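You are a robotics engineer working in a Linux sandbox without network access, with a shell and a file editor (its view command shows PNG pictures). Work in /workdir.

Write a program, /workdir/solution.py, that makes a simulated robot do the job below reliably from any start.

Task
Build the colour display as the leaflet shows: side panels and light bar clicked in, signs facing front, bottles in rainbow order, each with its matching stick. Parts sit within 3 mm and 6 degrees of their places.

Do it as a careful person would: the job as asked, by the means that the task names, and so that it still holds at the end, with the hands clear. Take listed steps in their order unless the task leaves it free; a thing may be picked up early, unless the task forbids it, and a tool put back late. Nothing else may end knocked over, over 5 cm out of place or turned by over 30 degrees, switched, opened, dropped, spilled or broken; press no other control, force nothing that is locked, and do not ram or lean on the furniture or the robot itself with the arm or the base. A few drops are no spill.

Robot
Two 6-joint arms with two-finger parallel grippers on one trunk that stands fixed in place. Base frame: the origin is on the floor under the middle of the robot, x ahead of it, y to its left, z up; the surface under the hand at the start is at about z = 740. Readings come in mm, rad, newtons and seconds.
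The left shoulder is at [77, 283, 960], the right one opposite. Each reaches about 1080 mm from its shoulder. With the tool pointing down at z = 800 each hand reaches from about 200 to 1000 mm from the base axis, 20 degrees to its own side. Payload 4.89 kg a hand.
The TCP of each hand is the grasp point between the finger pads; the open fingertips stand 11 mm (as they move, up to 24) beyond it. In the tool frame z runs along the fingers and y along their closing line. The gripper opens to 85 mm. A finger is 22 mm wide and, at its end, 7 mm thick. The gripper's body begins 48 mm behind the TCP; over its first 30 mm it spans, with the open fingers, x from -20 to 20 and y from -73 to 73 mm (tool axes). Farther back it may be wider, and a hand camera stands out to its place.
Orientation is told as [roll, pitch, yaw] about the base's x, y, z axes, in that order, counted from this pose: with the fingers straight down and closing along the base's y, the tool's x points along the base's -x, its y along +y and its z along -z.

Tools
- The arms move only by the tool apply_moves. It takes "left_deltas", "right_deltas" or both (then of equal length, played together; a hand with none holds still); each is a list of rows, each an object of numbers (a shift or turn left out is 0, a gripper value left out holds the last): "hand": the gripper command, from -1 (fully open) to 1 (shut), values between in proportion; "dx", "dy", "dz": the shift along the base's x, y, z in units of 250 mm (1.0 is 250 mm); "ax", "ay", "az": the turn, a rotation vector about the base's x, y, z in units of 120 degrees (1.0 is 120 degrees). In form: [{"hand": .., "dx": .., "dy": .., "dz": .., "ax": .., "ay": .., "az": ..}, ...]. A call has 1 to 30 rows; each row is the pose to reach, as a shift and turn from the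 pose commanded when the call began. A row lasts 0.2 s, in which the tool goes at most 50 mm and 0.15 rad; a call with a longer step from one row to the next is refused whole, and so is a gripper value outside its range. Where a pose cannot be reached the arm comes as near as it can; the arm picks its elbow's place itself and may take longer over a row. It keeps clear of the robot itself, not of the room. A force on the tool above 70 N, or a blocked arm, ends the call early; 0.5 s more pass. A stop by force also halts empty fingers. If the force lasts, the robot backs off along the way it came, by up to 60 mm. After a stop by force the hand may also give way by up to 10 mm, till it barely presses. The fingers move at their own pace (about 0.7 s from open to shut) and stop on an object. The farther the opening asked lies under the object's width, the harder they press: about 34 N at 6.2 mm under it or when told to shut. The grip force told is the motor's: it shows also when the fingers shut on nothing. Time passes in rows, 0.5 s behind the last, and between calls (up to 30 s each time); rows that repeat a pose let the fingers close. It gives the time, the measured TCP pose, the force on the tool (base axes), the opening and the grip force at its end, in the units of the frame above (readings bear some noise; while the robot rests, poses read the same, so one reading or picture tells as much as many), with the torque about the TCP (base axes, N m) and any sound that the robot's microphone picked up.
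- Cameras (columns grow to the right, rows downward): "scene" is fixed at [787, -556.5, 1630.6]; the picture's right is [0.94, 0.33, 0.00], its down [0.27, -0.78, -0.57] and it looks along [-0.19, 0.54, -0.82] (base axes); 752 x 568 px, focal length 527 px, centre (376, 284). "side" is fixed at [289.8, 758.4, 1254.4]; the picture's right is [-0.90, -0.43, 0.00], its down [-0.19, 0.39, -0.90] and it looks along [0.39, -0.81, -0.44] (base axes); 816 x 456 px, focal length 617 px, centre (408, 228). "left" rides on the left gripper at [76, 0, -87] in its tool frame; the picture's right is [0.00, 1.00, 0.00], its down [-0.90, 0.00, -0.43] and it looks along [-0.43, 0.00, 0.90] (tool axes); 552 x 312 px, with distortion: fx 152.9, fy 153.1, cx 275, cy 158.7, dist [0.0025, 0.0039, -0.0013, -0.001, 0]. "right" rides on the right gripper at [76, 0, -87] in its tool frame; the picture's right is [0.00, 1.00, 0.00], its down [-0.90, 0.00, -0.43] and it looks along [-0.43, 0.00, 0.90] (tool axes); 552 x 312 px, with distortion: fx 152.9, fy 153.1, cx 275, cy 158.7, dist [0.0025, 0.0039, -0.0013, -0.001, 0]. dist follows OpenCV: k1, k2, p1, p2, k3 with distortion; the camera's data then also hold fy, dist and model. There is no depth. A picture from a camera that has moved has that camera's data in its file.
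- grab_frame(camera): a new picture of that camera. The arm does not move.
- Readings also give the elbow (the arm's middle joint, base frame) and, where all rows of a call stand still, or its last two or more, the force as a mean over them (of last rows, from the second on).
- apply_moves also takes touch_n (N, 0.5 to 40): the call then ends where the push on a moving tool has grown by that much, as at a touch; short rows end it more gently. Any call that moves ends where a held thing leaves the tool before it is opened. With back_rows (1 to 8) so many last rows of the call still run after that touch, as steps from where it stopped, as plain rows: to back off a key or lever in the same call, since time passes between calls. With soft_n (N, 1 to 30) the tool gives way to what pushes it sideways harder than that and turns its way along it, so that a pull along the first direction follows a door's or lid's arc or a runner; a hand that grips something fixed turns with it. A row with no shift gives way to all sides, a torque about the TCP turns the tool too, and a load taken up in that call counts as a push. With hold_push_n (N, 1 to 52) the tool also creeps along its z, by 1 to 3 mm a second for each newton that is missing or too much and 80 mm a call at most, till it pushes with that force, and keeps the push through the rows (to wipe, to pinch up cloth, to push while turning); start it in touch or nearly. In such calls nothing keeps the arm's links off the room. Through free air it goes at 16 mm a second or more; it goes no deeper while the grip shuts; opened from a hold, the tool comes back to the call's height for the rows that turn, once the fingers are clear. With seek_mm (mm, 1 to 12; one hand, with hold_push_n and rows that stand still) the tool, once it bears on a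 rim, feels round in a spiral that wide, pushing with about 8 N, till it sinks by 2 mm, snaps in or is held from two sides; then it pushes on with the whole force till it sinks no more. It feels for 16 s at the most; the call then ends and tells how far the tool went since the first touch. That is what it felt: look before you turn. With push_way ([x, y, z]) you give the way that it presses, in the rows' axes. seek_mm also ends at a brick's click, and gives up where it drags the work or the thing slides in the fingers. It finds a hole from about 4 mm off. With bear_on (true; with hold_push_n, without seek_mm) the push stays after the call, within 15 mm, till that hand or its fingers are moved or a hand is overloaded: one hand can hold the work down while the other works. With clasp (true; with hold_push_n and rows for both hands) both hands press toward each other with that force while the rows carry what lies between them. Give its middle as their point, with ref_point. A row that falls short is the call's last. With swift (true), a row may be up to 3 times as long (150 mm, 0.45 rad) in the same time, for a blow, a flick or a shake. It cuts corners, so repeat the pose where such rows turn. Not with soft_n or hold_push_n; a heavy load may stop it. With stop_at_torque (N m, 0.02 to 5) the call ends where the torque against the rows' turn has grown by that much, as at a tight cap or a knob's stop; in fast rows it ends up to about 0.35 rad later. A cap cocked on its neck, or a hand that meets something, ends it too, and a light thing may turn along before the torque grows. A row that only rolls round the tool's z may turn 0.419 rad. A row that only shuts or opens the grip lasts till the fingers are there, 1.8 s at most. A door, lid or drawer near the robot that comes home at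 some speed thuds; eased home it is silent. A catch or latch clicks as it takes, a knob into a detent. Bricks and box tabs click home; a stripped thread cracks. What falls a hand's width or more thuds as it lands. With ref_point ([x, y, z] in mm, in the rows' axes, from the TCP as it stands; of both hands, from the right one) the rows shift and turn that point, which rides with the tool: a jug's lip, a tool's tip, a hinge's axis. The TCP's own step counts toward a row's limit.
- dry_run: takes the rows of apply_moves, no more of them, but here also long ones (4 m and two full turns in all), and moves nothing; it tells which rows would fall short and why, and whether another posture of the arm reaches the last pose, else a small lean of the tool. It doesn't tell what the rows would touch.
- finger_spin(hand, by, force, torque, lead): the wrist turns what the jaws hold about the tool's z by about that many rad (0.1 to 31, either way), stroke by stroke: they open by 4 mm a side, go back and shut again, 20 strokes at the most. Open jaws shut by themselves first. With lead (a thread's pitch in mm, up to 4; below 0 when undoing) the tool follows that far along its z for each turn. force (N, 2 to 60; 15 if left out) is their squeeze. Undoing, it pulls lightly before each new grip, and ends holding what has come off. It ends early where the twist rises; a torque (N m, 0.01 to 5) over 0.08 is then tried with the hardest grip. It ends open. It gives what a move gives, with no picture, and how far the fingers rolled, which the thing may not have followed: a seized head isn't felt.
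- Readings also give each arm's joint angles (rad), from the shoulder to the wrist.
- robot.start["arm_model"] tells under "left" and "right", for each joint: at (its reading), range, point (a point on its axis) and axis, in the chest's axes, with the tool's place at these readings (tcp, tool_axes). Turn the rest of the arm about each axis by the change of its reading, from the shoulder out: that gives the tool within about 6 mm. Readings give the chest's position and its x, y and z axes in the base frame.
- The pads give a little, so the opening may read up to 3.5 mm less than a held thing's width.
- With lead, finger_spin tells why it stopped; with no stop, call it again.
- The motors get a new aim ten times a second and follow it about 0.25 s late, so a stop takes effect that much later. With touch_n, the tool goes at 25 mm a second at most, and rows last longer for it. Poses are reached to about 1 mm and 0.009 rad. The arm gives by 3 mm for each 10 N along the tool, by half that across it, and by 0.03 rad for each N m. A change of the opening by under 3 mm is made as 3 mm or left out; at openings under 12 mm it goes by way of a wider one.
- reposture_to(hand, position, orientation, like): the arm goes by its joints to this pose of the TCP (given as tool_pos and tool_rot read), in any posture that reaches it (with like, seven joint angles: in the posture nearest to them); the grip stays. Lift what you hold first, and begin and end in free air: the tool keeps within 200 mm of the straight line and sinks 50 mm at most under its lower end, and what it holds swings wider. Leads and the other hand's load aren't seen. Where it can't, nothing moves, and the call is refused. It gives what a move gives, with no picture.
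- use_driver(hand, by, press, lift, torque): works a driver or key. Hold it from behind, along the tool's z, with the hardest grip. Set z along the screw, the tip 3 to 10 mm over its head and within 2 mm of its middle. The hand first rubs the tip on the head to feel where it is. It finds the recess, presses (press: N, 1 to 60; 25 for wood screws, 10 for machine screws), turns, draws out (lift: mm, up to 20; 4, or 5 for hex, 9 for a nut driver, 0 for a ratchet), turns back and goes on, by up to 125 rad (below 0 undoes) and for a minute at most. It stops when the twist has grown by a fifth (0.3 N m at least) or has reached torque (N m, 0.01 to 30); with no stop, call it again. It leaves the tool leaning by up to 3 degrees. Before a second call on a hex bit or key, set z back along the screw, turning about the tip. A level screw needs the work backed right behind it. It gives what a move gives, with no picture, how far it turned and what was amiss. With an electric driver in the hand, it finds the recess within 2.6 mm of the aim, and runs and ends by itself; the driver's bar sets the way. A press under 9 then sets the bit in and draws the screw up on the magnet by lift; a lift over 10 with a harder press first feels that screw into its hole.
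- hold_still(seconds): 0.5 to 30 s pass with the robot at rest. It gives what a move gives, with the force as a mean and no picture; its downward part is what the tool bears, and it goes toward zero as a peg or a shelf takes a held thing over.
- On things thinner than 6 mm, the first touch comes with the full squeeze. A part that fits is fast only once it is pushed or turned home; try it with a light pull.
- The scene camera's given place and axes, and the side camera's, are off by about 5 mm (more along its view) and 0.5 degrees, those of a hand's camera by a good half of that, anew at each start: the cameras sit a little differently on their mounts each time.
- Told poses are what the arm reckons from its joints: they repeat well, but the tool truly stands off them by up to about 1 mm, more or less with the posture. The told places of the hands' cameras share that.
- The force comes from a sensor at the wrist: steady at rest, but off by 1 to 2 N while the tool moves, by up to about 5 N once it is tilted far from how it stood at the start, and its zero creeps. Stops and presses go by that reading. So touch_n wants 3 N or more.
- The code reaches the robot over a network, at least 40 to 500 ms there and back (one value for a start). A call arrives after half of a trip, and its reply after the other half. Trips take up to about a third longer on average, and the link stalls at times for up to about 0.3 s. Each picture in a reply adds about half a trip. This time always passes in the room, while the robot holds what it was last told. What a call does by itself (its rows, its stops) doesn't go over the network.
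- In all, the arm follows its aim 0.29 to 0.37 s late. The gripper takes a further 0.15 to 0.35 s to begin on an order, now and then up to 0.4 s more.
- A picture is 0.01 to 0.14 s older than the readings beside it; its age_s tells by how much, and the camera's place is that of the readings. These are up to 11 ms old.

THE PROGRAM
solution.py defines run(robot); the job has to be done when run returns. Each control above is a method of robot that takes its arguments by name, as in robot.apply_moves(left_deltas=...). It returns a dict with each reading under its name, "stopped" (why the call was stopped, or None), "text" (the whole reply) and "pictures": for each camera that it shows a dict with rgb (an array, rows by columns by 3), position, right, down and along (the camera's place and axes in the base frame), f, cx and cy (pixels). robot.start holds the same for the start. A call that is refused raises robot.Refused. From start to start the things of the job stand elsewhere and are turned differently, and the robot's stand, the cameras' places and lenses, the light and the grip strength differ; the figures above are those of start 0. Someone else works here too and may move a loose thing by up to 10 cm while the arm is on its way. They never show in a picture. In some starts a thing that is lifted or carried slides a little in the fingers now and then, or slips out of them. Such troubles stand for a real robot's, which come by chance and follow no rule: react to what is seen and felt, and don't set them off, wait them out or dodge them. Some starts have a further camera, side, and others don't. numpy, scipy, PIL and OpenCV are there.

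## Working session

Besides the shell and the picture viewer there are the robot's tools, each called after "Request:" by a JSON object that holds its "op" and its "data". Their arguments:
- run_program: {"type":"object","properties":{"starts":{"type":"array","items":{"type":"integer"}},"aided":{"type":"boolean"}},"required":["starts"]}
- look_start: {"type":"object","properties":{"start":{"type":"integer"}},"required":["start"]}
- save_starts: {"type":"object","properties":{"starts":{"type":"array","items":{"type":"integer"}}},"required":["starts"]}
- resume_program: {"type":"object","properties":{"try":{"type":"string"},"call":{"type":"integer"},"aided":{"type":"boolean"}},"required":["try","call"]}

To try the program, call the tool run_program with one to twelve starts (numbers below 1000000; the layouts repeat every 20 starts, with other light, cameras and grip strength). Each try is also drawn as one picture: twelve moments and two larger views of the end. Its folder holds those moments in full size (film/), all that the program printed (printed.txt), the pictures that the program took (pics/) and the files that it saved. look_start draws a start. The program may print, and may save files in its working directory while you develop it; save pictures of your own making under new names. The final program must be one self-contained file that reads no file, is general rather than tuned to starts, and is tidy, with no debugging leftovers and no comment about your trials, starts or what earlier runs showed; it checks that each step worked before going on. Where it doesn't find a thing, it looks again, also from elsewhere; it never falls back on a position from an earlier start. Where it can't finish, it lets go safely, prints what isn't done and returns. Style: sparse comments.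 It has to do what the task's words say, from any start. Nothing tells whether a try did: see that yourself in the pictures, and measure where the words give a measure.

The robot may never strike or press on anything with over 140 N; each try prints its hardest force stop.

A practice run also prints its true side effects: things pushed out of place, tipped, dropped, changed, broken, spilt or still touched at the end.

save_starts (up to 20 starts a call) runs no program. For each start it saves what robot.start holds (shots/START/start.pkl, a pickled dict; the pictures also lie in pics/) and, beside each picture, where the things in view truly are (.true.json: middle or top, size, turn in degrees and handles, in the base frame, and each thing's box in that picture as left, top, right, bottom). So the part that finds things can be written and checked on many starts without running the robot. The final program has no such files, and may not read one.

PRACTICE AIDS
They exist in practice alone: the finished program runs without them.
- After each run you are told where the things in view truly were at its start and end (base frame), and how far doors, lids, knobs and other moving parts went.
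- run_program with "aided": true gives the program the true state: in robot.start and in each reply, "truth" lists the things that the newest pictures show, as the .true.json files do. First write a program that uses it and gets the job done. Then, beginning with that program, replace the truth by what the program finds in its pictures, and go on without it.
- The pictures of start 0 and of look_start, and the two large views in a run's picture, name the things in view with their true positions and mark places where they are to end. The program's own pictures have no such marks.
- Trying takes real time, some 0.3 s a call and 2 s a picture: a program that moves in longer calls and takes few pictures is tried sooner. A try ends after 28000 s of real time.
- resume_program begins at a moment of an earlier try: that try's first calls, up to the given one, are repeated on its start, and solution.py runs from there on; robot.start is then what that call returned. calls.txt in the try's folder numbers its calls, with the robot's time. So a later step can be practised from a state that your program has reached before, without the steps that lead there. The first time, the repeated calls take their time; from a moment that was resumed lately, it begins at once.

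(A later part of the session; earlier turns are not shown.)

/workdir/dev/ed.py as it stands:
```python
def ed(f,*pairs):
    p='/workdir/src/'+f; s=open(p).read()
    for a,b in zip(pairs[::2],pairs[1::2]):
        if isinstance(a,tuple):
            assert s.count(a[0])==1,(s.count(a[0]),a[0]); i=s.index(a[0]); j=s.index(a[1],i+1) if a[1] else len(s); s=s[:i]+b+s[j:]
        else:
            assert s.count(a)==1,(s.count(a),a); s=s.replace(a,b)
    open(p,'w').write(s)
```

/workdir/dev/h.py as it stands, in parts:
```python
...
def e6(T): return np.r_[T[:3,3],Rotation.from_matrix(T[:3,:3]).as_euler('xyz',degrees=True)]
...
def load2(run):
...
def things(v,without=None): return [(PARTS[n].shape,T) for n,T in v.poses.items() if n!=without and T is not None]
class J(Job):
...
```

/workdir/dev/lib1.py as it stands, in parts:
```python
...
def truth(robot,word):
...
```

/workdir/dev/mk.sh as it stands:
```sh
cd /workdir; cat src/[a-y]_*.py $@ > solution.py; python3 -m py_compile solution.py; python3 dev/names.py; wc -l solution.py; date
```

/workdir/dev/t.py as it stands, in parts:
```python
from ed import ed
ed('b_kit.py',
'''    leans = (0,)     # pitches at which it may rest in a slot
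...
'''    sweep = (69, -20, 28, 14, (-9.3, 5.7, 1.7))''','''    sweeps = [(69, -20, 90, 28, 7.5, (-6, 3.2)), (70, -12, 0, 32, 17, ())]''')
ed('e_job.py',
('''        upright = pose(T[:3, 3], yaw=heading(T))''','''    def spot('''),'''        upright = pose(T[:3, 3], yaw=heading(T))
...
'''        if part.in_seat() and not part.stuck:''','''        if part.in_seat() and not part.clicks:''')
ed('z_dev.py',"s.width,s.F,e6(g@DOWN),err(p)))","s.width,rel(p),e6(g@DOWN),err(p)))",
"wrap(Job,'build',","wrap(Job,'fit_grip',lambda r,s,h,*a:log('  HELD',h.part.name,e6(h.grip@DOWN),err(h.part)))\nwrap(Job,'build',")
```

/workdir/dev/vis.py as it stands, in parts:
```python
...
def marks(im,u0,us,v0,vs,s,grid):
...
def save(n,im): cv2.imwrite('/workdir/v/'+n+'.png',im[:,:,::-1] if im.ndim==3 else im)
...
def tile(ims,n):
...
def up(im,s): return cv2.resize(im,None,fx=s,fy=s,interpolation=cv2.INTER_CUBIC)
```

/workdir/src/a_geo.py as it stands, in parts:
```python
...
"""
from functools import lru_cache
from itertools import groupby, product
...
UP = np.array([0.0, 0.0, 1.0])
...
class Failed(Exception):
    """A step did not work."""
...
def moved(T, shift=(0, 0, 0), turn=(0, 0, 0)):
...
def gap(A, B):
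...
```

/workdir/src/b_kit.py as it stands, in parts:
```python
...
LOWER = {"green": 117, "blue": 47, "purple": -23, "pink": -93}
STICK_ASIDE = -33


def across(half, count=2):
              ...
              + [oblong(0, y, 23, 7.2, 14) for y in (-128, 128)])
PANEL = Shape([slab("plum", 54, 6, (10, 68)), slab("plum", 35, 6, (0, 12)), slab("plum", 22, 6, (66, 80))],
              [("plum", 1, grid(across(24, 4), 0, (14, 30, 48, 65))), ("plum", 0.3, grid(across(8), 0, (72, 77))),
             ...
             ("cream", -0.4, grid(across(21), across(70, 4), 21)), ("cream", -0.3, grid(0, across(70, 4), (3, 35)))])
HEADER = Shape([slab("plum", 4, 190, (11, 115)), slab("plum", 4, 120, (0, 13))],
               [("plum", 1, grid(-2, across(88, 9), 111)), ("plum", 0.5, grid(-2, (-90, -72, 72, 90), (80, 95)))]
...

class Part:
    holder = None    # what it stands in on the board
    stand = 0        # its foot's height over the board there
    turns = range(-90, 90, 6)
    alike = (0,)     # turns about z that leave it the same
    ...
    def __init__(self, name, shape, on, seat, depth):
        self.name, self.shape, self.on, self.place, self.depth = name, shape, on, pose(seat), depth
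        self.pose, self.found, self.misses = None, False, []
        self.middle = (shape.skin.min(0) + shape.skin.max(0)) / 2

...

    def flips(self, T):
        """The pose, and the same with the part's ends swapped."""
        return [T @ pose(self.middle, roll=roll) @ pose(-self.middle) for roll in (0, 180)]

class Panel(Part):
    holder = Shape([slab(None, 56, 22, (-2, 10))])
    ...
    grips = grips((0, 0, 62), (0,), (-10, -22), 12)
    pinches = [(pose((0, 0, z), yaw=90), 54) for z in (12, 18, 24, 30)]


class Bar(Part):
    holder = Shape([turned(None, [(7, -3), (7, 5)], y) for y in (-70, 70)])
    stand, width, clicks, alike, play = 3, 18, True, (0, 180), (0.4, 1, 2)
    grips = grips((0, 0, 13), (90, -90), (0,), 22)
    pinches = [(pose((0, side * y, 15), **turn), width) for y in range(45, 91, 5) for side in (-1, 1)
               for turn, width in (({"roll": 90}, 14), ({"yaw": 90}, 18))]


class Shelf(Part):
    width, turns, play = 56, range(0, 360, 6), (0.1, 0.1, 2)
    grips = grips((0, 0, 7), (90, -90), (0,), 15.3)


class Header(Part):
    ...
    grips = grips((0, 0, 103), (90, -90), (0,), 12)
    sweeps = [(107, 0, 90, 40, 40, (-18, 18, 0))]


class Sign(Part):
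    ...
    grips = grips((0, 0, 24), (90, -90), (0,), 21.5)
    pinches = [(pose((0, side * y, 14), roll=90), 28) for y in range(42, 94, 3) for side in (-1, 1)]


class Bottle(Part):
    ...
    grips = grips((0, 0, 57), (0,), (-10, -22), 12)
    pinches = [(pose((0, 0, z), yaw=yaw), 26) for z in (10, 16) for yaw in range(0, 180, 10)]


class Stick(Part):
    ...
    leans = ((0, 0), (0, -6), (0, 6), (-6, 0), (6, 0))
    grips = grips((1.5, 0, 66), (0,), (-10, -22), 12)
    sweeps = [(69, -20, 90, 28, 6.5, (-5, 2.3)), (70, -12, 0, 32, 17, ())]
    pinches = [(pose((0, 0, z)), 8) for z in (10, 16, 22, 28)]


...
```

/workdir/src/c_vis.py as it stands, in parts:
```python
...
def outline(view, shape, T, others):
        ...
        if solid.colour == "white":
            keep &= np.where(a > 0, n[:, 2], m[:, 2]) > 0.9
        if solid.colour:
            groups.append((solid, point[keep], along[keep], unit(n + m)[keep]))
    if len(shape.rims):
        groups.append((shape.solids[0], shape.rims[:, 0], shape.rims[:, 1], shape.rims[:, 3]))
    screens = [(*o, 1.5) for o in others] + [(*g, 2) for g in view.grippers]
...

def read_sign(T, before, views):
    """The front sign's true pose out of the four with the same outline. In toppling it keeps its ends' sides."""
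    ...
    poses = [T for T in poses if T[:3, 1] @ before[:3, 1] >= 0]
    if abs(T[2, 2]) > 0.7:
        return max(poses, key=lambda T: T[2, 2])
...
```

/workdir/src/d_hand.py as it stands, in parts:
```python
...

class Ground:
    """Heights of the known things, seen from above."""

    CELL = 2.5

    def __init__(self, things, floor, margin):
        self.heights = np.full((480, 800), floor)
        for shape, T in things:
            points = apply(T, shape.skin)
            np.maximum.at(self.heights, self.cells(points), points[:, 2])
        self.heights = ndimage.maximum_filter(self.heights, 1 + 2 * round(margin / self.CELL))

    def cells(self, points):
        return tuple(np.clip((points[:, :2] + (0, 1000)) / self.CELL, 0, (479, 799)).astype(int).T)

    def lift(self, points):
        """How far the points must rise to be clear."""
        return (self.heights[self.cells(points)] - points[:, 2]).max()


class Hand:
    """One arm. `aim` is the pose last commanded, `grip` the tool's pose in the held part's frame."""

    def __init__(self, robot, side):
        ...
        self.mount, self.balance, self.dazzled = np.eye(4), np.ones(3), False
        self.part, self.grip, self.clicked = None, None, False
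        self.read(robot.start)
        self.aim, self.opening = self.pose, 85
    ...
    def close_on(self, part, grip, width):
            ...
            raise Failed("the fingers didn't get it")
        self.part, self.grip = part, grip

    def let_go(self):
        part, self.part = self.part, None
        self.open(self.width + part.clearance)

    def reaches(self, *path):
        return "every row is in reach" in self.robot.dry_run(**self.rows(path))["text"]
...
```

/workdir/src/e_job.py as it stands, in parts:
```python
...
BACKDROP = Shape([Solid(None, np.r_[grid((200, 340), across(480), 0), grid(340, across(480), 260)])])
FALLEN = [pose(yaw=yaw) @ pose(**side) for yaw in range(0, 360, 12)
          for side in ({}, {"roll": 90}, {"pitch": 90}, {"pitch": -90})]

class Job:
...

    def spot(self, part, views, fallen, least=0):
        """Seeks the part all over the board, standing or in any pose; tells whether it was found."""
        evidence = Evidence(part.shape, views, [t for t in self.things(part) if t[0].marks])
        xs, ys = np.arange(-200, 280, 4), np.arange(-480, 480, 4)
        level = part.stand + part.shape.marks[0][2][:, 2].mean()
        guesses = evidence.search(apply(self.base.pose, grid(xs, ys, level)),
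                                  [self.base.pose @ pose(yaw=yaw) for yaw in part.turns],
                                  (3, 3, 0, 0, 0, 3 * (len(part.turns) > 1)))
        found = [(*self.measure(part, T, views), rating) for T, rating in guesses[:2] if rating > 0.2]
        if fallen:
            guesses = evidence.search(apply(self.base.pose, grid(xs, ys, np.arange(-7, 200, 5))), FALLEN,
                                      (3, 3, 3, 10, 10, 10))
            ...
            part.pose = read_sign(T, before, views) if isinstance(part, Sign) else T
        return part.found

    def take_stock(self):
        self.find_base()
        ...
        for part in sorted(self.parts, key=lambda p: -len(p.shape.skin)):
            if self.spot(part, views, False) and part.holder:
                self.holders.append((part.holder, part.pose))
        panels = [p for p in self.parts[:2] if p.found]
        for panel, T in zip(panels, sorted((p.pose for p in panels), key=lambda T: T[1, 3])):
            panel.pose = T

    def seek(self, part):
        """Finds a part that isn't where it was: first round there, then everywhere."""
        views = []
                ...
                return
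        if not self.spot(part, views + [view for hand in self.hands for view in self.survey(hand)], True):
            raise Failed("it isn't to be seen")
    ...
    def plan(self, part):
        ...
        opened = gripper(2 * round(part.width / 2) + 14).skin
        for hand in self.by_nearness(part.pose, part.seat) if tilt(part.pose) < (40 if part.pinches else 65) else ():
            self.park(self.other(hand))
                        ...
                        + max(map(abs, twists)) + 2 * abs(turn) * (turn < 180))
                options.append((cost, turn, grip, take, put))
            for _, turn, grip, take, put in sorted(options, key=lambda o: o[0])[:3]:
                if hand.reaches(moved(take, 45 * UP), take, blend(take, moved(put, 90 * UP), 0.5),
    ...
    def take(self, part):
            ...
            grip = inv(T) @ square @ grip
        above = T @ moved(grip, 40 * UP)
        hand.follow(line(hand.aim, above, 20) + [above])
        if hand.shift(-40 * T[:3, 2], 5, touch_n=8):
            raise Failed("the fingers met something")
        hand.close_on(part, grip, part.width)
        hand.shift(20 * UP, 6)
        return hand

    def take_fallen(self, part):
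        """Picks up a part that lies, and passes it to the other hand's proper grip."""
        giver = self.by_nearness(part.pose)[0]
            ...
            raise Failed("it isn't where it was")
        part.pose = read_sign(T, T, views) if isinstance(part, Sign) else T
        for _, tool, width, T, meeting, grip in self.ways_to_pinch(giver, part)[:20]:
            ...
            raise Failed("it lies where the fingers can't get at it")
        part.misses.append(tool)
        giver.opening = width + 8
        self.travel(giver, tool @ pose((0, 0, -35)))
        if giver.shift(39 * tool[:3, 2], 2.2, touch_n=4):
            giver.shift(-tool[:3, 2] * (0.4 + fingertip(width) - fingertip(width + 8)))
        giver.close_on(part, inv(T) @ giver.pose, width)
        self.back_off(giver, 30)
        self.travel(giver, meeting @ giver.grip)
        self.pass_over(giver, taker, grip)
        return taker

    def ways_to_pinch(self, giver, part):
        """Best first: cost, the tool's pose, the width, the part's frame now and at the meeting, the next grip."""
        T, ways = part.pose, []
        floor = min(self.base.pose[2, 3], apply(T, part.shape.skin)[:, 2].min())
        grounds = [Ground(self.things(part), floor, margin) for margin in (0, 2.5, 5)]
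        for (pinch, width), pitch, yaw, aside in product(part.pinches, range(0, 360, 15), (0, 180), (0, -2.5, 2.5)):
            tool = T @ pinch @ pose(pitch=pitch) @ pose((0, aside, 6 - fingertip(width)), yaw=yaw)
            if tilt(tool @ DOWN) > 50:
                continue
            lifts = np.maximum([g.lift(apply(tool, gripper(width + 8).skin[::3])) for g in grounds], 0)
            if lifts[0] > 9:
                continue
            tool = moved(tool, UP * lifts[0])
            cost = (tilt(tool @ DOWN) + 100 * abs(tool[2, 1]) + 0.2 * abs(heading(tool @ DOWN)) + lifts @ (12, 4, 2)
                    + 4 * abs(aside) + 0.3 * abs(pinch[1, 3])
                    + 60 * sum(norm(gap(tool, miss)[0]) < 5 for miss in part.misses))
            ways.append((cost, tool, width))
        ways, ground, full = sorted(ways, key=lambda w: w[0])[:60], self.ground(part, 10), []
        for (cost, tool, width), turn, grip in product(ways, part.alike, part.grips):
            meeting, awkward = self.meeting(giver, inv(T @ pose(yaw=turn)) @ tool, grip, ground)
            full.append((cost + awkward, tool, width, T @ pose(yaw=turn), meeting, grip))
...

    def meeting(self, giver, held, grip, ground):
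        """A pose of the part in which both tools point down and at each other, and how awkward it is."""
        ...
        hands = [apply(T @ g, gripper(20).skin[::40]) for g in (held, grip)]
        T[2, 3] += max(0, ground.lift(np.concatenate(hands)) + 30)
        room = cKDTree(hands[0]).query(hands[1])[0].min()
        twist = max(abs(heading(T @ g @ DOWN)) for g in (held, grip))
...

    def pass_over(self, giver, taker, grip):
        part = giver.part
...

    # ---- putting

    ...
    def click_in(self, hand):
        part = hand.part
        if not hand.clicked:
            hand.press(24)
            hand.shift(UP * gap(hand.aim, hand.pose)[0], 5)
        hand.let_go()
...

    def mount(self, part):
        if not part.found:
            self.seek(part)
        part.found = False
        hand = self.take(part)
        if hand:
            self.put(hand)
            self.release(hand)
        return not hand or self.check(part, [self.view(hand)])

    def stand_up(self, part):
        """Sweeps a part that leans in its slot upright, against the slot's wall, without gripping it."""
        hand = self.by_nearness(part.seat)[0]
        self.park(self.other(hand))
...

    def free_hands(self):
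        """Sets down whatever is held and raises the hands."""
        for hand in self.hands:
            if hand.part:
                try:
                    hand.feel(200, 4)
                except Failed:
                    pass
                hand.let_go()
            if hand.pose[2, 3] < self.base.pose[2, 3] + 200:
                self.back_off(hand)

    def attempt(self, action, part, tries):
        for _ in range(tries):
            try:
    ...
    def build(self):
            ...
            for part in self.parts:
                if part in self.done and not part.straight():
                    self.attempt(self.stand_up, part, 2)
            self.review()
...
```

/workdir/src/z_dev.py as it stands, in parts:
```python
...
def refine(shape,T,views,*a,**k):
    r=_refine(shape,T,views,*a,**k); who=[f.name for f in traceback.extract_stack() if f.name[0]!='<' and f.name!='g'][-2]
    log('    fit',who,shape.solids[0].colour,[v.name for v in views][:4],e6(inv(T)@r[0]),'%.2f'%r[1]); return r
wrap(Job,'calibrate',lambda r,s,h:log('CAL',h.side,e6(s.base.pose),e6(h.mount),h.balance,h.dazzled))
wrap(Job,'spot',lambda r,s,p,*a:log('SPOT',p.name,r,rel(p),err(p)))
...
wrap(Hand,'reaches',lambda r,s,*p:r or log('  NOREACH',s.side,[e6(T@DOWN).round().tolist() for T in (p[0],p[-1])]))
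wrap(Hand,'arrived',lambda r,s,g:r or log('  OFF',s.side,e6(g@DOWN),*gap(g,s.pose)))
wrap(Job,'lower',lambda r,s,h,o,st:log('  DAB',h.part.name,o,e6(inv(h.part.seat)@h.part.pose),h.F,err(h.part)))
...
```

```bash
cd /workdir; cp -r src /tmp/src_before; cat > /tmp/e.py <<'E'
import sys; sys.path.insert(0,'/workdir/dev')
from ed import ed
ed('b_kit.py',
'''    pinches = [(pose((0, 0, z), yaw=90), 54) for z in (12, 18, 24, 30)]
''','''    pinches = (pinches(54, 0, 0, (12, 18, 24, 30), yaw=90)
               + pinches(6, across(18), 0, (12, 24)) + pinches(6, 0, 0, 8))
''',
'''    stand, width, clicks, alike, play = 3, 18, True, (0, 180), (0.4, 1, 2)
    grips = grips((0, 0, 13), (90, -90), (0,), 22)
    pinches = [(pose((0, side * y, 15), **turn), width) for y in range(45, 91, 5) for side in (-1, 1)
               for turn, width in (({"roll": 90}, 14), ({"yaw": 90}, 18))]
''','''    stand, width, clicks, alike, play, sink = 3, 18, True, (0, 180), (0.4, 1, 2), -3.6
    grips = grips((0, 0, 13), (90, -90), (0,), 16.4)
    pinches = pinches(14, 0, OFF_CENTRE, 15, roll=90) + pinches(18, 0, OFF_CENTRE, 13, yaw=90)
''',
'''    grips = grips((0, 0, 7), (90, -90), (0,), 15.3)
''','''    grips = grips((0, 0, 7), (90, -90), (0,), 13.7)
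    pinches = pinches(14, across(12), OFF_CENTRE, 7, roll=90) + pinches(56, 0, OFF_CENTRE, 7, yaw=90)
''',
'''    sweeps = [(107, 0, 90, 40, 40, (-18, 18, 0))]
''','''    sweeps = [(107, 0, 90, 40, 40, (-18, 18, 0))]
    pinches = pinches(4, 0, across(82), (25, 55, 80, 102), yaw=90) + pinches(4, 0, across(45, 3), 13, yaw=90)
''',
'''    pinches = [(pose((0, side * y, 14), roll=90), 28) for y in range(42, 94, 3) for side in (-1, 1)]
''','''    pinches = pinches(28, 0, OFF_CENTRE, 14, roll=90) + pinches(4, 0, OFF_CENTRE, (8, 20), yaw=90)
''',
'''    pinches = [(pose((0, 0, z), yaw=yaw), 26) for z in (10, 16) for yaw in range(0, 180, 10)]
''','''    pinches = [pinch for yaw in range(0, 180, 10) for pinch in pinches(26, 0, 0, (2, 9, 16, 22), yaw=yaw)]
''',
'''    grips = grips((1.5, 0, 66), (0,), (-10, -22), 12)
''','''    grips = grips((1.5, 0, 64), (0,), (-10, -22), 10)
''',
'''    pinches = [(pose((0, 0, z)), 8) for z in (10, 16, 22, 28)]
''','''    pinches = pinches(8, 0, 0, (2, 8, 14, 20, 26)) + pinches(2, 0, 0, (8, 20), yaw=90)
''',
'''class Part:
''','''def pinches(width, xs, ys, zs, **turn):
    return [(pose(at, **turn), width) for at in grid(xs, ys, zs)]


class Part:
''',
'''STICK_ASIDE = -33
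''','''STICK_ASIDE = -33
OFF_CENTRE = [side * y for y in range(44, 90, 4) for side in (-1, 1)]
''',
'''        self.pose, self.found, self.misses = None, False, []
''','''        self.pose, self.home, self.found, self.misses = None, None, False, []
''')
ed('c_vis.py',
'''            keep &= np.where(a > 0, n[:, 2], m[:, 2]) > 0.9
''','''            facing = np.where(a[:, None] > 0, n, m)
            keep &= (abs(facing[:, 2]) > 0.9) | (facing @ T[2, :3] > 0.7)
''',
'''    if len(shape.rims):
''','''    if len(shape.rims) and eye[2] > 40:
''')
ed('d_hand.py',
('class Ground:','class Hand:'),'''class Ground:
    """Heights of the known things, seen from above. What is under the split height has a map of its own."""

    CELL = 2.5

    def __init__(self, things, floor, margin, split=0):
        self.heights, self.split = np.full((480, 800, 2), floor, np.float32), split
        for shape, T in things:
            points = apply(T, shape.skin)
            np.maximum.at(self.heights, self.cells(points), points[:, 2])
        size = 1 + 2 * round(margin / self.CELL)
        self.heights = ndimage.maximum_filter(self.heights, (size, size, 1))

    def cells(self, points):
        rows, columns = np.clip((points[:, :2] + (0, 1000)) / self.CELL, 0, (479, 799)).astype(int).T
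        return rows, columns, (points[:, 2] > self.split).astype(int)

    def lift(self, points):
        """How far the points must rise to be clear."""
        return (self.heights[self.cells(points)] - points[:, 2]).max()


''',
'''        self.part, self.grip, self.clicked = None, None, False
''','''        self.part, self.grip, self.source, self.clicked = None, None, None, False
''',
'''        self.part, self.grip = part, grip
''','''        self.part, self.grip, self.source = part, grip, self.pose
''')
ed('e_job.py',
'''for side in ({}, {"roll": 90}, {"pitch": 90}, {"pitch": -90})]''','''for side in ({}, {"roll": 90}, {"pitch": 90}, {"pitch": -90}, {"pitch": 180})]''',
'''np.arange(-200, 280, 4)''','''np.arange(-220, 225, 4)''',
'''            if self.spot(part, views, False) and part.holder:
                self.holders.append((part.holder, part.pose))
        panels = [p for p in self.parts[:2] if p.found]
        for panel, T in zip(panels, sorted((p.pose for p in panels), key=lambda T: T[1, 3])):
            panel.pose = T
''','''            if self.spot(part, views, False) and part.holder:
                self.holders.append((part.holder, part.pose))
        panels = [p for p in self.parts[:2] if p.found]
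        for panel, T in zip(panels, sorted((p.pose for p in panels), key=lambda T: T[1, 3])):
            panel.pose = T
        for part in self.parts:
            part.home = part.pose
''',
'''for view in self.survey(hand)], True):''','''for view in self.survey(hand)], True, 0.8):''')
E
python3 /tmp/e.py; cat > /tmp/a.py <<'E'
import sys,re; sys.path.insert(0,'dev')
exec(open('dev/h.py').read())
V=load2('022_start35')
ids=[k for k,v in V.items() if 206<v.t<263]; print(ids)
j=J(V,ids[0]); T=j.base.pose@pose((8,-240,22),pitch=180)
ims=[]
for k in ids[:3]+ids[-3:]:
    v=V[k]; q=v.project(apply(T,BAR.skin)); lo=(q.min(0)-25).clip(0).astype(int); hi=(q.max(0)+25).astype(int)
    ims.append(up(np.hstack([v.rgb[lo[1]:hi[1],lo[0]:hi[0]],np.dstack([v.likeness('white')]*3)[lo[1]:hi[1],lo[0]:hi[0]]]),2))
import inspect; print(inspect.signature(save),inspect.signature(tile))
save(tile(ims,2))
E
python3 /tmp/a.py
```

```text
[32, 33, 34, 35, 36, 37, 38, 39, 40, 41, 42, 43, 44]
(n, im) (ims, n)Traceback (most recent call last):
  File "/tmp/a.py", line 11, in <module>
    save(tile(ims,2))
    ~~~~^^^^^^^^^^^^^
TypeError: save() missing 1 required positional argument: 'im'
```

```bash
cd /workdir; sed -i "s/^save(tile/save('a',tile/; /import inspect/d" /tmp/a.py; python3 /tmp/a.py; ls -la v/a.png
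```

```text
[32, 33, 34, 35, 36, 37, 38, 39, 40, 41, 42, 43, 44]
-rw-r--r-- 1 agent agent 499355 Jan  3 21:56 v/a.png
```

View /workdir/v/a.png

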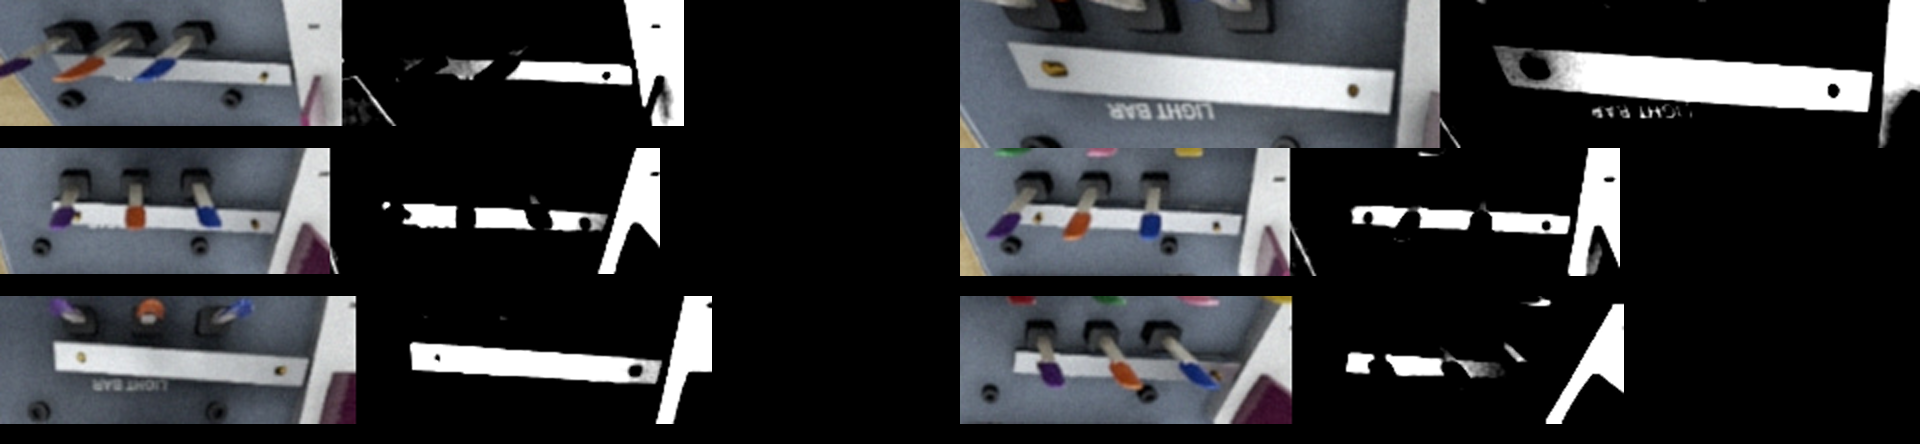

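```bash
cd /workdir; cat > /tmp/e.py <<'E'
import sys; sys.path.insert(0,'/workdir/dev')
from ed import ed
ed('b_kit.py',
'''HEADER = Shape(''','''BAR_BELOW = Shape(BAR.solids,
                  [("white", 1, grid(across(5, 3), across(84, 8), 8)), ("gold", 0.3, grid(0, across(70), (2, 6))),
                   ("white", -0.4, grid(across(4), across(102), 8)), ("white", -0.5, grid(across(21), across(70, 4), 8))])
HEADER = Shape(''',
'''    holder = None    # what it stands in on the board
''','''    holder = None    # what it stands in on the board
    underside = ()   # its look when upside down, where that differs
''',
'''    grips = grips((0, 0, 13), (90, -90), (0,), 16.4)
''','''    underside = (BAR_BELOW,)
    grips = grips((0, 0, 13), (90, -90), (0,), 16.4)
''')
ed('e_job.py',
('''        evidence = Evidence(part.shape, views, [t for''','''        xs, ys ='''),'''        others = [thing for thing in self.things(part) if thing[0].marks]
''',
('''        guesses = evidence.search(apply(self.base.pose, grid(xs, ys, level)),''','''        found = [(*self'''),'''        guesses = Evidence(part.shape, views, others).search(
            apply(self.base.pose, grid(xs, ys, level)), [self.base.pose @ pose(yaw=yaw) for yaw in part.turns],
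            (3, 3, 0, 0, 0, 3 * (len(part.turns) > 1)))
''',
'''        if fallen:
''','''        for shape in (part.shape, *part.underside) if fallen else ():
            evidence = Evidence(shape, views, others)
''',
# plan
'''                options.append((cost, turn, grip, take, put))
''','''                if part.missed(take) < 2 or tilt(part.pose) < 8:
                    options.append((cost, turn, grip, take, put))
''',
'''if tilt(part.pose) < (40 if part.pinches else 65) else ():''','''if tilt(part.pose) < 40 else ():''',
'''        above = T @ moved(grip, 40 * UP)
''','''        part.misses.append(T @ grip)
        above = T @ moved(grip, 40 * UP)
''',
'''        hand.close_on(part, grip, part.width)
        hand.shift(20 * UP, 6)
''','''        hand.close_on(part, grip, part.width)
        if isinstance(part, Shelf) and self.measure(part, T, [self.view(hand)])[1] < 0.6 * share:
            hand.let_go()
            raise Failed("it was moved")
        hand.shift(20 * UP, 6)
''',
('''        part.misses.append(tool)
''','''    def ways_to_pinch'''),'''        part.misses.append(tool)
        self.pinch(giver, part, T, tool, width)
        self.travel(giver, meeting @ giver.grip)
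        self.pass_over(giver, taker, grip)
        return taker

    def pinch(self, hand, part, T, tool, width):
        """Feels down along the tool to what the part lies on, grips it and draws it out from under the shelf."""
        ground = self.ground(part, 5)
        hand.opening, back = width + 8, 35
        while back < 140 and ground.lift(apply(tool @ pose((0, 0, -back)), gripper(hand.opening).skin)) > -10:
            back += 10
        self.travel(hand, tool @ pose((0, 0, -back)))
        if hand.shift((back + 4) * tool[:3, 2], 2.2, touch_n=4):
            hand.shift(-tool[:3, 2] * (0.4 + fingertip(width) - fingertip(width + 8)))
        hand.close_on(part, inv(T) @ hand.pose, width)
        hand.shift((35 - back) * tool[:3, 2] + 25 * UP, 6)
        for _ in range(4):
            if ground.lift(apply(part.pose, part.shape.skin)) > 45:
                hand.shift(-15 * self.base.pose[:3, 0], 3, touch_n=3)
        hand.settle()

''',
'''        grounds = [Ground(self.things(part), floor, margin) for margin in (0, 2.5, 5)]
''','''        grounds = [Ground(self.things(part), floor, margin, floor + 68) for margin in (0, 2.5, 5)]
''',
('''                    + 4 * abs(aside)''','''            ways.append((cost, tool, width))'''),'''                    + 4 * abs(aside) + 0.5 * abs(pinch[1, 3]) + 60 * part.missed(tool))
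''',
'''        T[2, 3] += max(0, ground.lift(np.concatenate(hands)) + 30)
''','''        T[2, 3] += max(0, ground.lift(np.concatenate(hands + [apply(T, part.shape.skin[::10])])) + 30)
''',
'''self.meeting(giver, inv(''','''self.meeting(giver, part, inv(''',
'''def meeting(self, giver, held,''','''def meeting(self, giver, part, held,''',
('''    def pass_over(''','''    # ---- putting'''),'''    def take_over(self, giver, taker, grip):
        part = giver.part
        views = [self.view(taker), self.view(giver)]
        pads = giver.pose @ pose((0, 0, 20))
        T = Evidence(part.shape, views, []).climb(part.pose, (1.5, 0.3, 1.5, 2, 5, 1), pads)[0]
        T = favour_first([refine(part.shape, T, views, [], (2, 1, 2, 4, 6, 2), pads) for T in (part.pose, T)])[0]
        giver.grip = inv(T) @ giver.pose
        before = T @ grip @ pose((0, 0, -45))
        taker.follow(line(taker.aim, before, 20) + line(before, T @ grip, 10))
        taker.close_on(part, grip, part.width)

    def pass_over(self, giver, taker, grip):
        part = giver.part
        taker.opening = part.width + 24
        self.travel(taker, part.pose @ grip @ pose((0, 0, -70)))
        for tries_left in (2, 1, 0):
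            try:
                self.take_over(giver, taker, grip)
                break
            except Failed:
                taker.shift(-60 * taker.aim[:3, 2])
                taker.open(part.width + 24)
                if not tries_left:
                    raise
        taker.source = (part.seat if part.home is None else part.home) @ grip
        giver.let_go()
        giver.open(giver.width + 6)
        giver.shift(-60 * giver.aim[:3, 2])
        self.park(giver)
        self.travel(taker, moved(part.seat @ grip, (part.depth + 30) * UP))
        self.inspect_grip(taker)

''',
'''        if not hand.clicked:
            hand.press(24)
''','''        if part.sink > 0 and not hand.clicked:
            hand.press(24)
''',
('''    def mount(''','''    def stand_up('''),'''    def mount(self, part):
        if not part.found:
            self.seek(part)
        part.found = False
        hand = None if part.in_seat() and not part.clicks else self.take(part)
        if not hand:
            return True
        self.put(hand)
        self.release(hand)
        return (self.check(part, [self.view(hand)])
                or self.check(part, self.look_round(hand, part, [(-40, 60, 70), (-40, -60, 70)])))

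''',
('''    def free_hands(''','''    def attempt('''),'''    def free_hands(self):
        """Sets whatever is held down where it came from and raises the hands."""
        for hand, other in (self.hands, self.hands[::-1]):
            if hand.part:
                with suppress(Failed):
                    self.park(other)
                    self.travel(hand, moved(hand.source, 30 * UP))
                with suppress(Failed):
                    hand.feel(200, 3)
                    hand.let_go()
            if hand.pose[2, 3] < self.base.pose[2, 3] + 200:
                self.back_off(hand)

''',
'''                if part in self.done and not part.straight():
''','''                if part in self.done and part.sweeps and not part.straight():
''')
ed('a_geo.py','from functools','from contextlib import suppress\nfrom functools')
ed('b_kit.py','''    def flips(self''','''    def missed(self, tool):
        """How often the fingers came away empty from this pose."""
        return sum(norm(gap(tool, miss)[0]) < 5 for miss in self.misses)

    def flips(self''')
ed('d_hand.py','''        self.part, self.grip, self.source = part, grip, self.pose
''','''        self.part, self.grip, self.source, part.misses = part, grip, self.pose, []
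''','''        part, self.part = self.part, None
        self.open(self.width + part.clearance)
''','''        part, self.part = self.part, None
        if part:
            self.open(self.width + part.clearance)
''')
E
python3 /tmp/e.py; bash dev/mk.sh
cat > /tmp/a.py <<'E'
import sys,re; sys.path.insert(0,'dev')
exec(open('dev/h.py').read())
_m=Job.measure; best=[]
def m(s,p,T,v):
    r=_m(s,p,T,v); best.append((round(r[1],2),e6(inv(s.base.pose)@r[0]).round().tolist())); return r
Job.measure=m
for run,name,spans in (('022_start35','light bar',[(206,219),(206,263)]),('022_start36','shelf',[(308,319),(308,363),(1170,1187),(1170,1231),(1483,1493)])):
    V=load2(run)
    for a,b in spans:
        ids=[k for k,v in V.items() if a<v.t<b]; j=J(V,ids[0]); p=PARTS[name]; best.clear(); t=time.time()
        r=j.spot(p,[V[k] for k in ids],True,0.8); print(name,ids[0],len(ids),r,e6(inv(j.base.pose)@p.pose),sorted(best)[-2:],'%.0fs'%(time.time()-t))
        if name=='shelf': t=V[ids[-1]].truth['upper display shelf']; print('   true',apply(inv(j.base.pose),t['centre']),t['tilt'])
E
python3 /tmp/a.py
```

```text
LONG 209 122
1371 solution.py
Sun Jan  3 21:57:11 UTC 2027
light bar 32 3 True [   8.94 -234.55   29.65  179.88   -0.42   -3.02] [(np.float64(0.87), [9.0, -235.0, 29.0, 180.0, -0.0, -3.0]), (np.float64(0.89), [9.0, -235.0, 30.0, 180.0, -0.0, -3.0])] 4s
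light bar 32 13 True [   7.12 -235.07   27.67 -179.64   10.88  176.94] [(np.float64(0.78), [7.0, -235.0, 28.0, -180.0, 11.0, 177.0]), (np.float64(0.78), [7.0, -235.0, 28.0, 180.0, -11.0, -3.0])] 15s
shelf 46 3 False [39.6   0.1  73.6  -0.12 -0.28  0.14] [(np.float64(0.19), [-101.0, -47.0, -0.0, 0.0, 0.0, 100.0]), (np.float64(0.25), [57.0, 117.0, 95.0, -85.0, 3.0, 91.0])] 2s
   true [39.67 27.95 68.17] 15
shelf 46 13 False [39.6   0.1  73.6  -0.12 -0.28  0.14] [(np.float64(0.12), [54.0, -25.0, 47.0, -121.0, -89.0, -59.0]), (np.float64(0.12), [215.0, 41.0, -0.0, -0.0, 0.0, 85.0])] 9s
   true [39.67 27.95 68.17] 15
shelf 201 5 False [  53.2    24.61   48.13 -104.46  -73.59  -76.52] [(np.float64(0.23), [101.0, 22.0, 63.0, 93.0, 90.0, 82.0]), (np.float64(0.23), [102.0, 22.0, 60.0, -116.0, 90.0, -127.0])] 5s
   true [123.22  14.17  28.05] 90
shelf 201 15 False [  53.2    24.61   48.13 -104.46  -73.59  -76.52] [(np.float64(0.27), [112.0, 19.0, 48.0, 51.0, 89.0, 40.0]), (np.float64(0.27), [112.0, 20.0, 48.0, -44.0, -89.0, -146.0])] 12s
   true [123.22  14.17  28.05] 90
shelf 266 3 False [130.36  12.4   28.35 157.17  89.37 -34.01] [(np.float64(0.14), [128.0, 22.0, 130.0, 38.0, -90.0, 59.0]), (np.float64(0.16), [206.0, -62.0, -0.0, 0.0, 0.0, 86.0])] 2s
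   true [123.21  13.84  27.84] 90
```

```bash
cd /workdir; cat > /tmp/a.py <<'E'
import sys,re; sys.path.insert(0,'dev')
exec(open('dev/h.py').read())
V=load2('022_start36'); ims=[]
for k in (46,47,266,267):
    v=V[k]; j=J(V,k); e=Evidence(SHELF,[v],[t for t in j.things(PARTS['shelf']) if t[0].marks]); m=e.maps[v,'white']
    ims.append(np.hstack([v.rgb,np.dstack([m[...,0],m[...,0],np.maximum(m[...,0],(255-m[...,1])//2)])])[::-1,::-1])
save('a',tile(ims,1))
E
python3 /tmp/a.py
```

```text
(no output)
```

View /workdir/v/a.png

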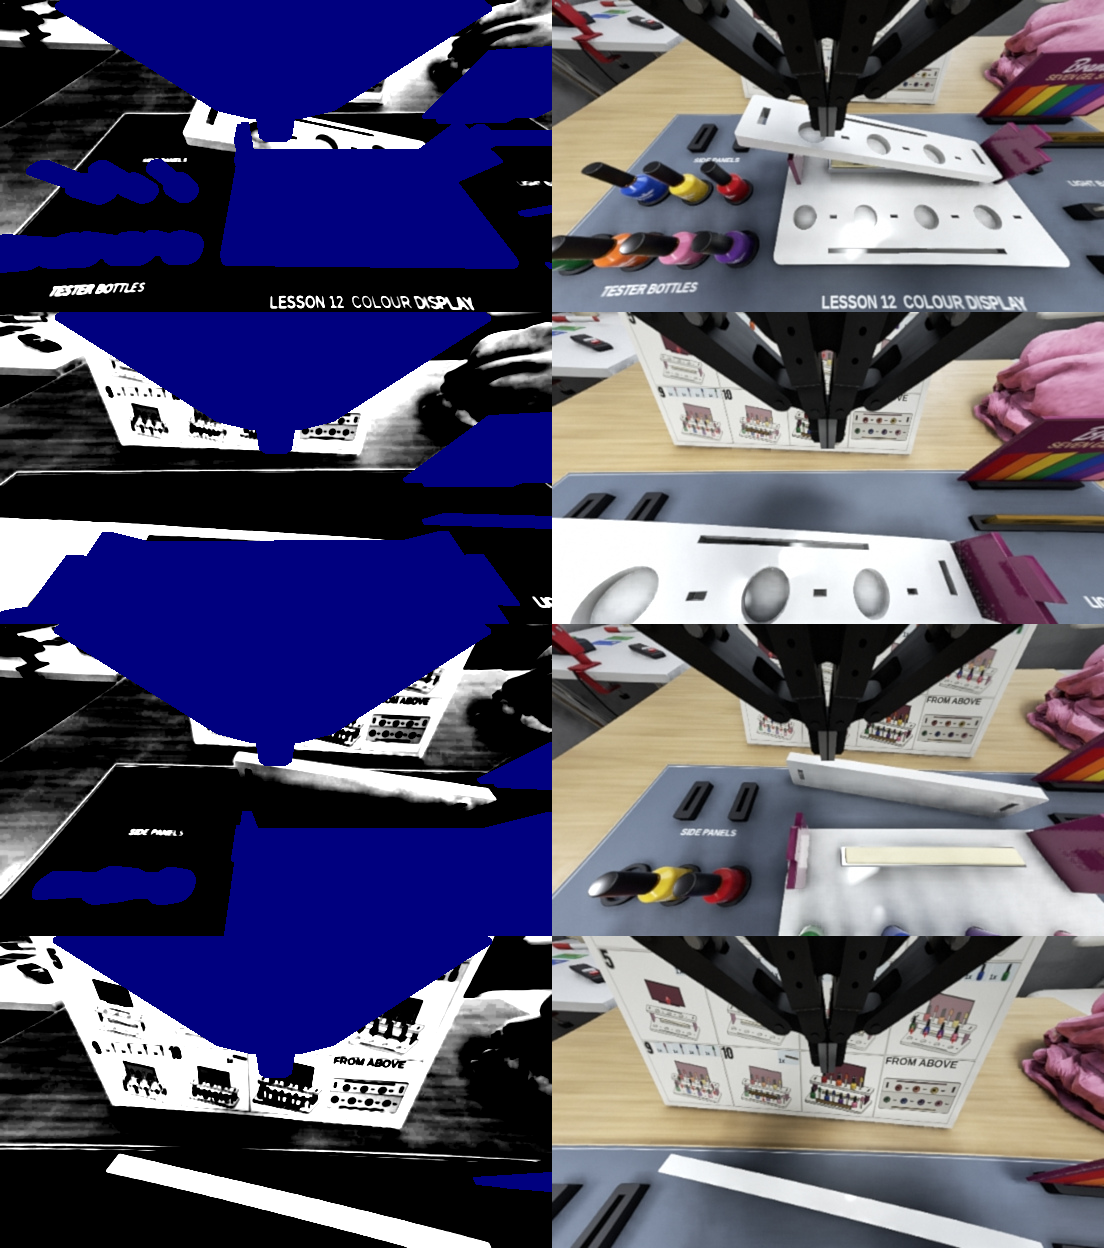

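```bash
cd /workdir; cat > /tmp/e.py <<'E'
import sys; sys.path.insert(0,'/workdir/dev')
from ed import ed
ed('b_kit.py',
('BAR_BELOW = ','HEADER = '),'''BAR_BELOW = Shape(BAR.solids, [
    ("white", 1, grid(across(5, 3), across(84, 8), 8)), ("gold", 0.3, grid(0, across(70), (2, 6))),
    ("white", -0.4, grid(across(4), across(102), 8)), ("white", -0.5, grid(across(21), across(70, 4), 8))])
''',
'''PANEL = Shape(''','''SHELF_EDGE = Shape(SHELF.solids, [
    ("white", 1, grid(28, across(138, 9), (3, 7, 11))), ("white", -0.4, grid(28, across(155), (4, 10))),
    ("white", -0.5, grid(30, across(100, 4), (-9, 23)))])
PANEL = Shape(''',
'''    underside = ()   # its look when upside down, where that differs
''','''    other_looks = ()  # when it has toppled
''','underside = (BAR_BELOW,)','other_looks = (BAR_BELOW,)',
'''    grips = grips((0, 0, 7), (90, -90), (0,), 13.7)
''','''    other_looks = (SHELF_EDGE,)
    grips = grips((0, 0, 7), (90, -90), (0,), 13.7)
''',
('''        """The pose, and the same with''','''class Panel'''),'''        """The pose, and the same turned by half a turn about each of the part's axes."""
        return [T @ pose(self.middle, roll, pitch) @ pose(-self.middle) for roll, pitch in product((0, 180), repeat=2)]


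''')
ed('c_vis.py',
('def read_sign','''    if abs(T[2, 2]) > 0.7'''),'''def read_sign(poses, before, views):
    """The front sign's true pose out of the four with the same outline. In toppling it keeps its ends' sides."""
    poses = [T for T in poses if T[:3, 1] @ before[:3, 1] >= 0]
''','''    if abs(T[2, 2]) > 0.7:''','''    if abs(poses[0][2, 2]) > 0.7:''')
ed('e_job.py',
('''        for shape in (part.shape, *part.underside)''','''        return part.found'''),'''        for shape in (part.shape, *part.other_looks) if fallen else ():
            evidence = Evidence(shape, views, others)
            guesses = evidence.search(apply(self.base.pose, grid(xs, ys, np.arange(-7, 200, 5))), FALLEN,
                                      (3, 3, 3, 10, 10, 10))
            guesses = [T for guess, rating in guesses if rating > 0.25 for T in part.flips(guess)]
            if shape is part.shape:
                guesses += [part.seat @ pose(at) for at in ((0, 0, 0), *grid((0, 5, 10), 0, part.depth))]
            for T in guesses:
                T, share = self.measure(part, self.measure(part, T, views)[0], views)
                found.append((T, share, evidence.rate(T[None])[0] - 0.05))
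        before = self.base.pose if part.pose is None else part.pose
        T, share, rating = max(found, key=lambda f: f[1] + f[2] + 0.01 * f[0][:3, 1] @ before[:3, 1],
                               default=(None, 0, 0))
        part.found = share + rating > least
        if part.found:
            part.pose = read_sign(part.flips(T), before, views) if isinstance(part, Sign) else T
''',
'read_sign(T, T, views)','read_sign(part.flips(T), T, views)')
E
python3 /tmp/e.py; bash dev/mk.sh
cat > /tmp/a.py <<'E'
import sys,re; sys.path.insert(0,'dev')
exec(open('dev/h.py').read())
_m=Job.measure; best=[]
def m(s,p,T,v):
    r=_m(s,p,T,v); best.append((round(float(r[1]),2),apply(inv(s.base.pose)@r[0],p.middle).round().tolist())); return r
Job.measure=m
_s=Evidence.search
def se(s,*a):
    r=_s(s,*a); print('    ',[(apply(inv(PARTS['base'].pose)@T,p.middle).round().tolist(),round(tilt(T)),round(float(q),2)) for T,q in r[:2]]); return r
Evidence.search=se
for run,name,spans in (('022_start36','shelf',[(1170,1187),(1170,1231),(1483,1493),(1483,1537)]),):
    V=load2(run)
    for a,b in spans:
        ids=[k for k,v in V.items() if a<v.t<b]; j=J(V,ids[0]); p=PARTS[name]; best.clear(); t=time.time()
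        r=j.spot(p,[V[k] for k in ids],True,0.8); print(name,ids[0],len(ids),r,e6(inv(j.base.pose)@p.pose),sorted(best)[-2:],'%.0fs'%(time.time()-t))
        if name=='shelf': t=V[ids[-1]].truth['upper display shelf']; print('   true',apply(inv(j.base.pose),t['centre']),t['tilt'])
E
python3 /tmp/a.py
```

```text
1378 solution.py
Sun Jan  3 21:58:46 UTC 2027
     [([210.0, -87.0, 7.0], 0, 0.6), ([210.0, -87.0, 7.0], 0, 0.6)]
     [([120.0, 19.0, 68.0], 93, 0.58), ([108.0, 21.0, 66.0], 87, 0.58)]
     [([117.0, 21.0, 81.0], 79, 0.74), ([129.0, 19.0, 25.0], 107, 0.72)]
shelf 201 5 True [116.44  15.12  28.72 143.61 -89.87  25.4 ] [(0.83, [123.0, 14.0, 29.0]), (0.83, [123.0, 14.0, 29.0])] 14s
   true [123.22  14.17  28.05] 90
     [([211.0, -88.0, 7.0], 0, 0.47), ([211.0, -88.0, 7.0], 0, 0.47)]
     [([111.0, 20.0, 62.0], 88, 0.57), ([111.0, 21.0, 62.0], 87, 0.57)]
     [([115.0, 18.0, 79.0], 107, 0.67), ([128.0, 12.0, 24.0], 102, 0.67)]
shelf 201 15 True [116.52  15.22  28.86 149.17 -89.75  19.82] [(0.85, [123.0, 14.0, 29.0]), (0.85, [123.0, 14.0, 29.0])] 38s
   true [123.22  14.17  28.05] 90
     [([208.0, -62.0, 7.0], 0, 0.56), ([208.0, -74.0, 7.0], 0, 0.56)]
     [([124.0, 26.0, 133.0], 99, 0.66), ([126.0, 13.0, 130.0], 83, 0.65)]
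     [([114.0, 15.0, 80.0], 72, 0.88), ([132.0, 10.0, 26.0], 111, 0.88)]
shelf 266 3 True [116.7   15.06  28.08  17.61 -89.85 151.24] [(0.9, [124.0, 14.0, 28.0]), (0.9, [124.0, 14.0, 28.0])] 8s
   true [123.21  13.84  27.84] 90
     [([208.0, -74.0, 7.0], 0, 0.42), ([209.0, -75.0, 7.0], 0, 0.41)]
     [([128.0, 14.0, 51.0], 94, 0.54), ([114.0, 18.0, 50.0], 86, 0.53)]
     [([114.0, 16.0, 79.0], 108, 0.75), ([113.0, 13.0, 79.0], 71, 0.74)]
shelf 266 13 True [116.52  14.94  28.62 153.03 -89.79  15.83] [(0.86, [123.0, 14.0, 29.0]), (0.86, [123.0, 14.0, 29.0])] 39s
   true [123.21  13.84  27.84] 90
```

```bash
cd /workdir; cat > /tmp/e.py <<'E'
import sys; sys.path.insert(0,'/workdir/dev')
from ed import ed
ed('d_hand.py',
('''    def lift(self, points):''','''class Hand'''),'''    def depths(self, points):
        return self.heights[self.cells(points)] - points[:, 2]

    def lift(self, points):
        """How far the points must rise to be clear."""
        return self.depths(points).max()


''')
ed('e_job.py',
('''            evidence = Evidence(shape, views, others)
''','''            guesses = [T for guess'''),'''            evidence = Evidence(shape, views, others)
            places = apply(self.base.pose, grid(xs, ys, np.arange(-7, 200, 5)))
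            guesses = evidence.search(places[self.ground(part, 10).depths(places) > -62], FALLEN, (3, 3, 3, 10, 10, 10))
''')
ed('z_dev.py',
'''    log('    fit',who,''','''    if 'spot' not in [f.name for f in traceback.extract_stack()] or r[1]>.5: log('    fit',who,''',
''',e6(inv(T)@r[0]),'%.2f'%r[1]); return r''',''',e6(inv(T)@r[0]),'%.2f'%r[1])
    return r''',
'''*gap(g,s.pose)))''','''*gap(g,s.pose),s.F))''')
E
python3 /tmp/e.py; python3 /tmp/a.py | grep shelf; bash dev/mk.sh src/z_dev.py
```

```text
shelf 201 5 True [116.44  15.12  28.72 143.61 -89.87  25.4 ] [(0.83, [123.0, 14.0, 29.0]), (0.83, [123.0, 14.0, 29.0])] 16s
shelf 201 15 True [116.52  15.22  28.86 149.17 -89.75  19.82] [(0.85, [123.0, 14.0, 29.0]), (0.85, [123.0, 14.0, 29.0])] 41s
shelf 266 3 True [107.61  14.25  81.56  -0.27  70.69 -11.41] [(0.41, [128.0, 18.0, 24.0]), (0.47, [124.0, 14.0, 28.0])] 8s
shelf 266 13 True [116.52  14.94  28.62 153.03 -89.79  15.83] [(0.86, [123.0, 14.0, 29.0]), (0.86, [123.0, 14.0, 29.0])] 39s
1462 solution.py
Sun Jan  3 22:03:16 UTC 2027
```

```bash
cd /workdir; cat > /tmp/e.py <<'E'
import sys; sys.path.insert(0,'/workdir/dev')
from ed import ed
ed('e_job.py',
('''    def spot(''','''    def take_stock'''),'''    def standing(self, part, views, others):
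        """Fits and ratings of the part as it stands somewhere on the board."""
        level = part.stand + part.shape.marks[0][2][:, 2].mean()
        guesses = Evidence(part.shape, views, others).search(
            apply(self.base.pose, grid(*BOARD, level)), [self.base.pose @ pose(yaw=yaw) for yaw in part.turns],
            (3, 3, 0, 0, 0, 3 * (len(part.turns) > 1)))
        return [(*self.measure(part, T, views), rating) for T, rating in guesses[:2] if rating > 0.2]

    def lying(self, part, views, others):
        """Fits and ratings of the part in any pose in which it rests on something."""
        ground, places = self.ground(part, 5), apply(self.base.pose, grid(*BOARD, np.arange(-7, 200, 5)))
        for shape in (part.shape, *part.other_looks):
            evidence = Evidence(shape, views, others)
            guesses = evidence.search(places[ground.depths(places) > -62], FALLEN, (3, 3, 3, 10, 10, 10))
            guesses = [T for guess, rating in guesses if rating > 0.25 for T in part.flips(guess)]
            if shape is part.shape:
                guesses += [part.seat @ pose(at) for at in ((0, 0, 0), *grid((0, 5, 10), 0, part.depth))]
            for T in guesses:
                for _ in range(3):
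                    T, share = self.measure(part, T, views)
                    if not 0.1 < share < 0.8:
                        break
                floating = ramp(-ground.lift(apply(T, shape.skin)), 12, 14)
                yield T, share, evidence.rate(T[None])[0] - 0.05 - 0.4 * floating

    def spot(self, part, views, fallen, least=0):
        """Seeks the part all over the board; tells whether it was found."""
        others = [thing for thing in self.things(part) if thing[0].marks]
        found = [*self.standing(part, views, others), *(self.lying(part, views, others) if fallen else ())]
        before = self.base.pose if part.pose is None else part.pose
        T, share, rating = max(found, key=lambda f: f[1] + f[2] + 0.01 * f[0][:3, 1] @ before[:3, 1],
                               default=(None, 0, 0))
        part.found = share + rating > least
        if part.found:
            part.pose = read_sign(part.flips(T), before, views) if isinstance(part, Sign) else T
        return part.found

''','''FALLEN = [''','''BOARD = np.arange(-220, 225, 4), np.arange(-480, 480, 4)
FALLEN = [''')
E
python3 /tmp/e.py; sed -i 's/(1170,1231),//; s/,(1483,1537)//' /tmp/a.py; python3 /tmp/a.py | grep shelf; bash dev/mk.sh src/z_dev.py
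```

```text
shelf 201 5 True [116.44  15.12  28.72 143.97 -89.87  25.04] [(0.83, [123.0, 14.0, 29.0]), (0.83, [123.0, 14.0, 29.0])] 20s
shelf 266 3 True [116.7   15.06  28.08 -17.7   89.85 -28.85] [(0.9, [124.0, 14.0, 28.0]), (0.9, [124.0, 14.0, 28.0])] 10s
1473 solution.py
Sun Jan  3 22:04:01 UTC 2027
```

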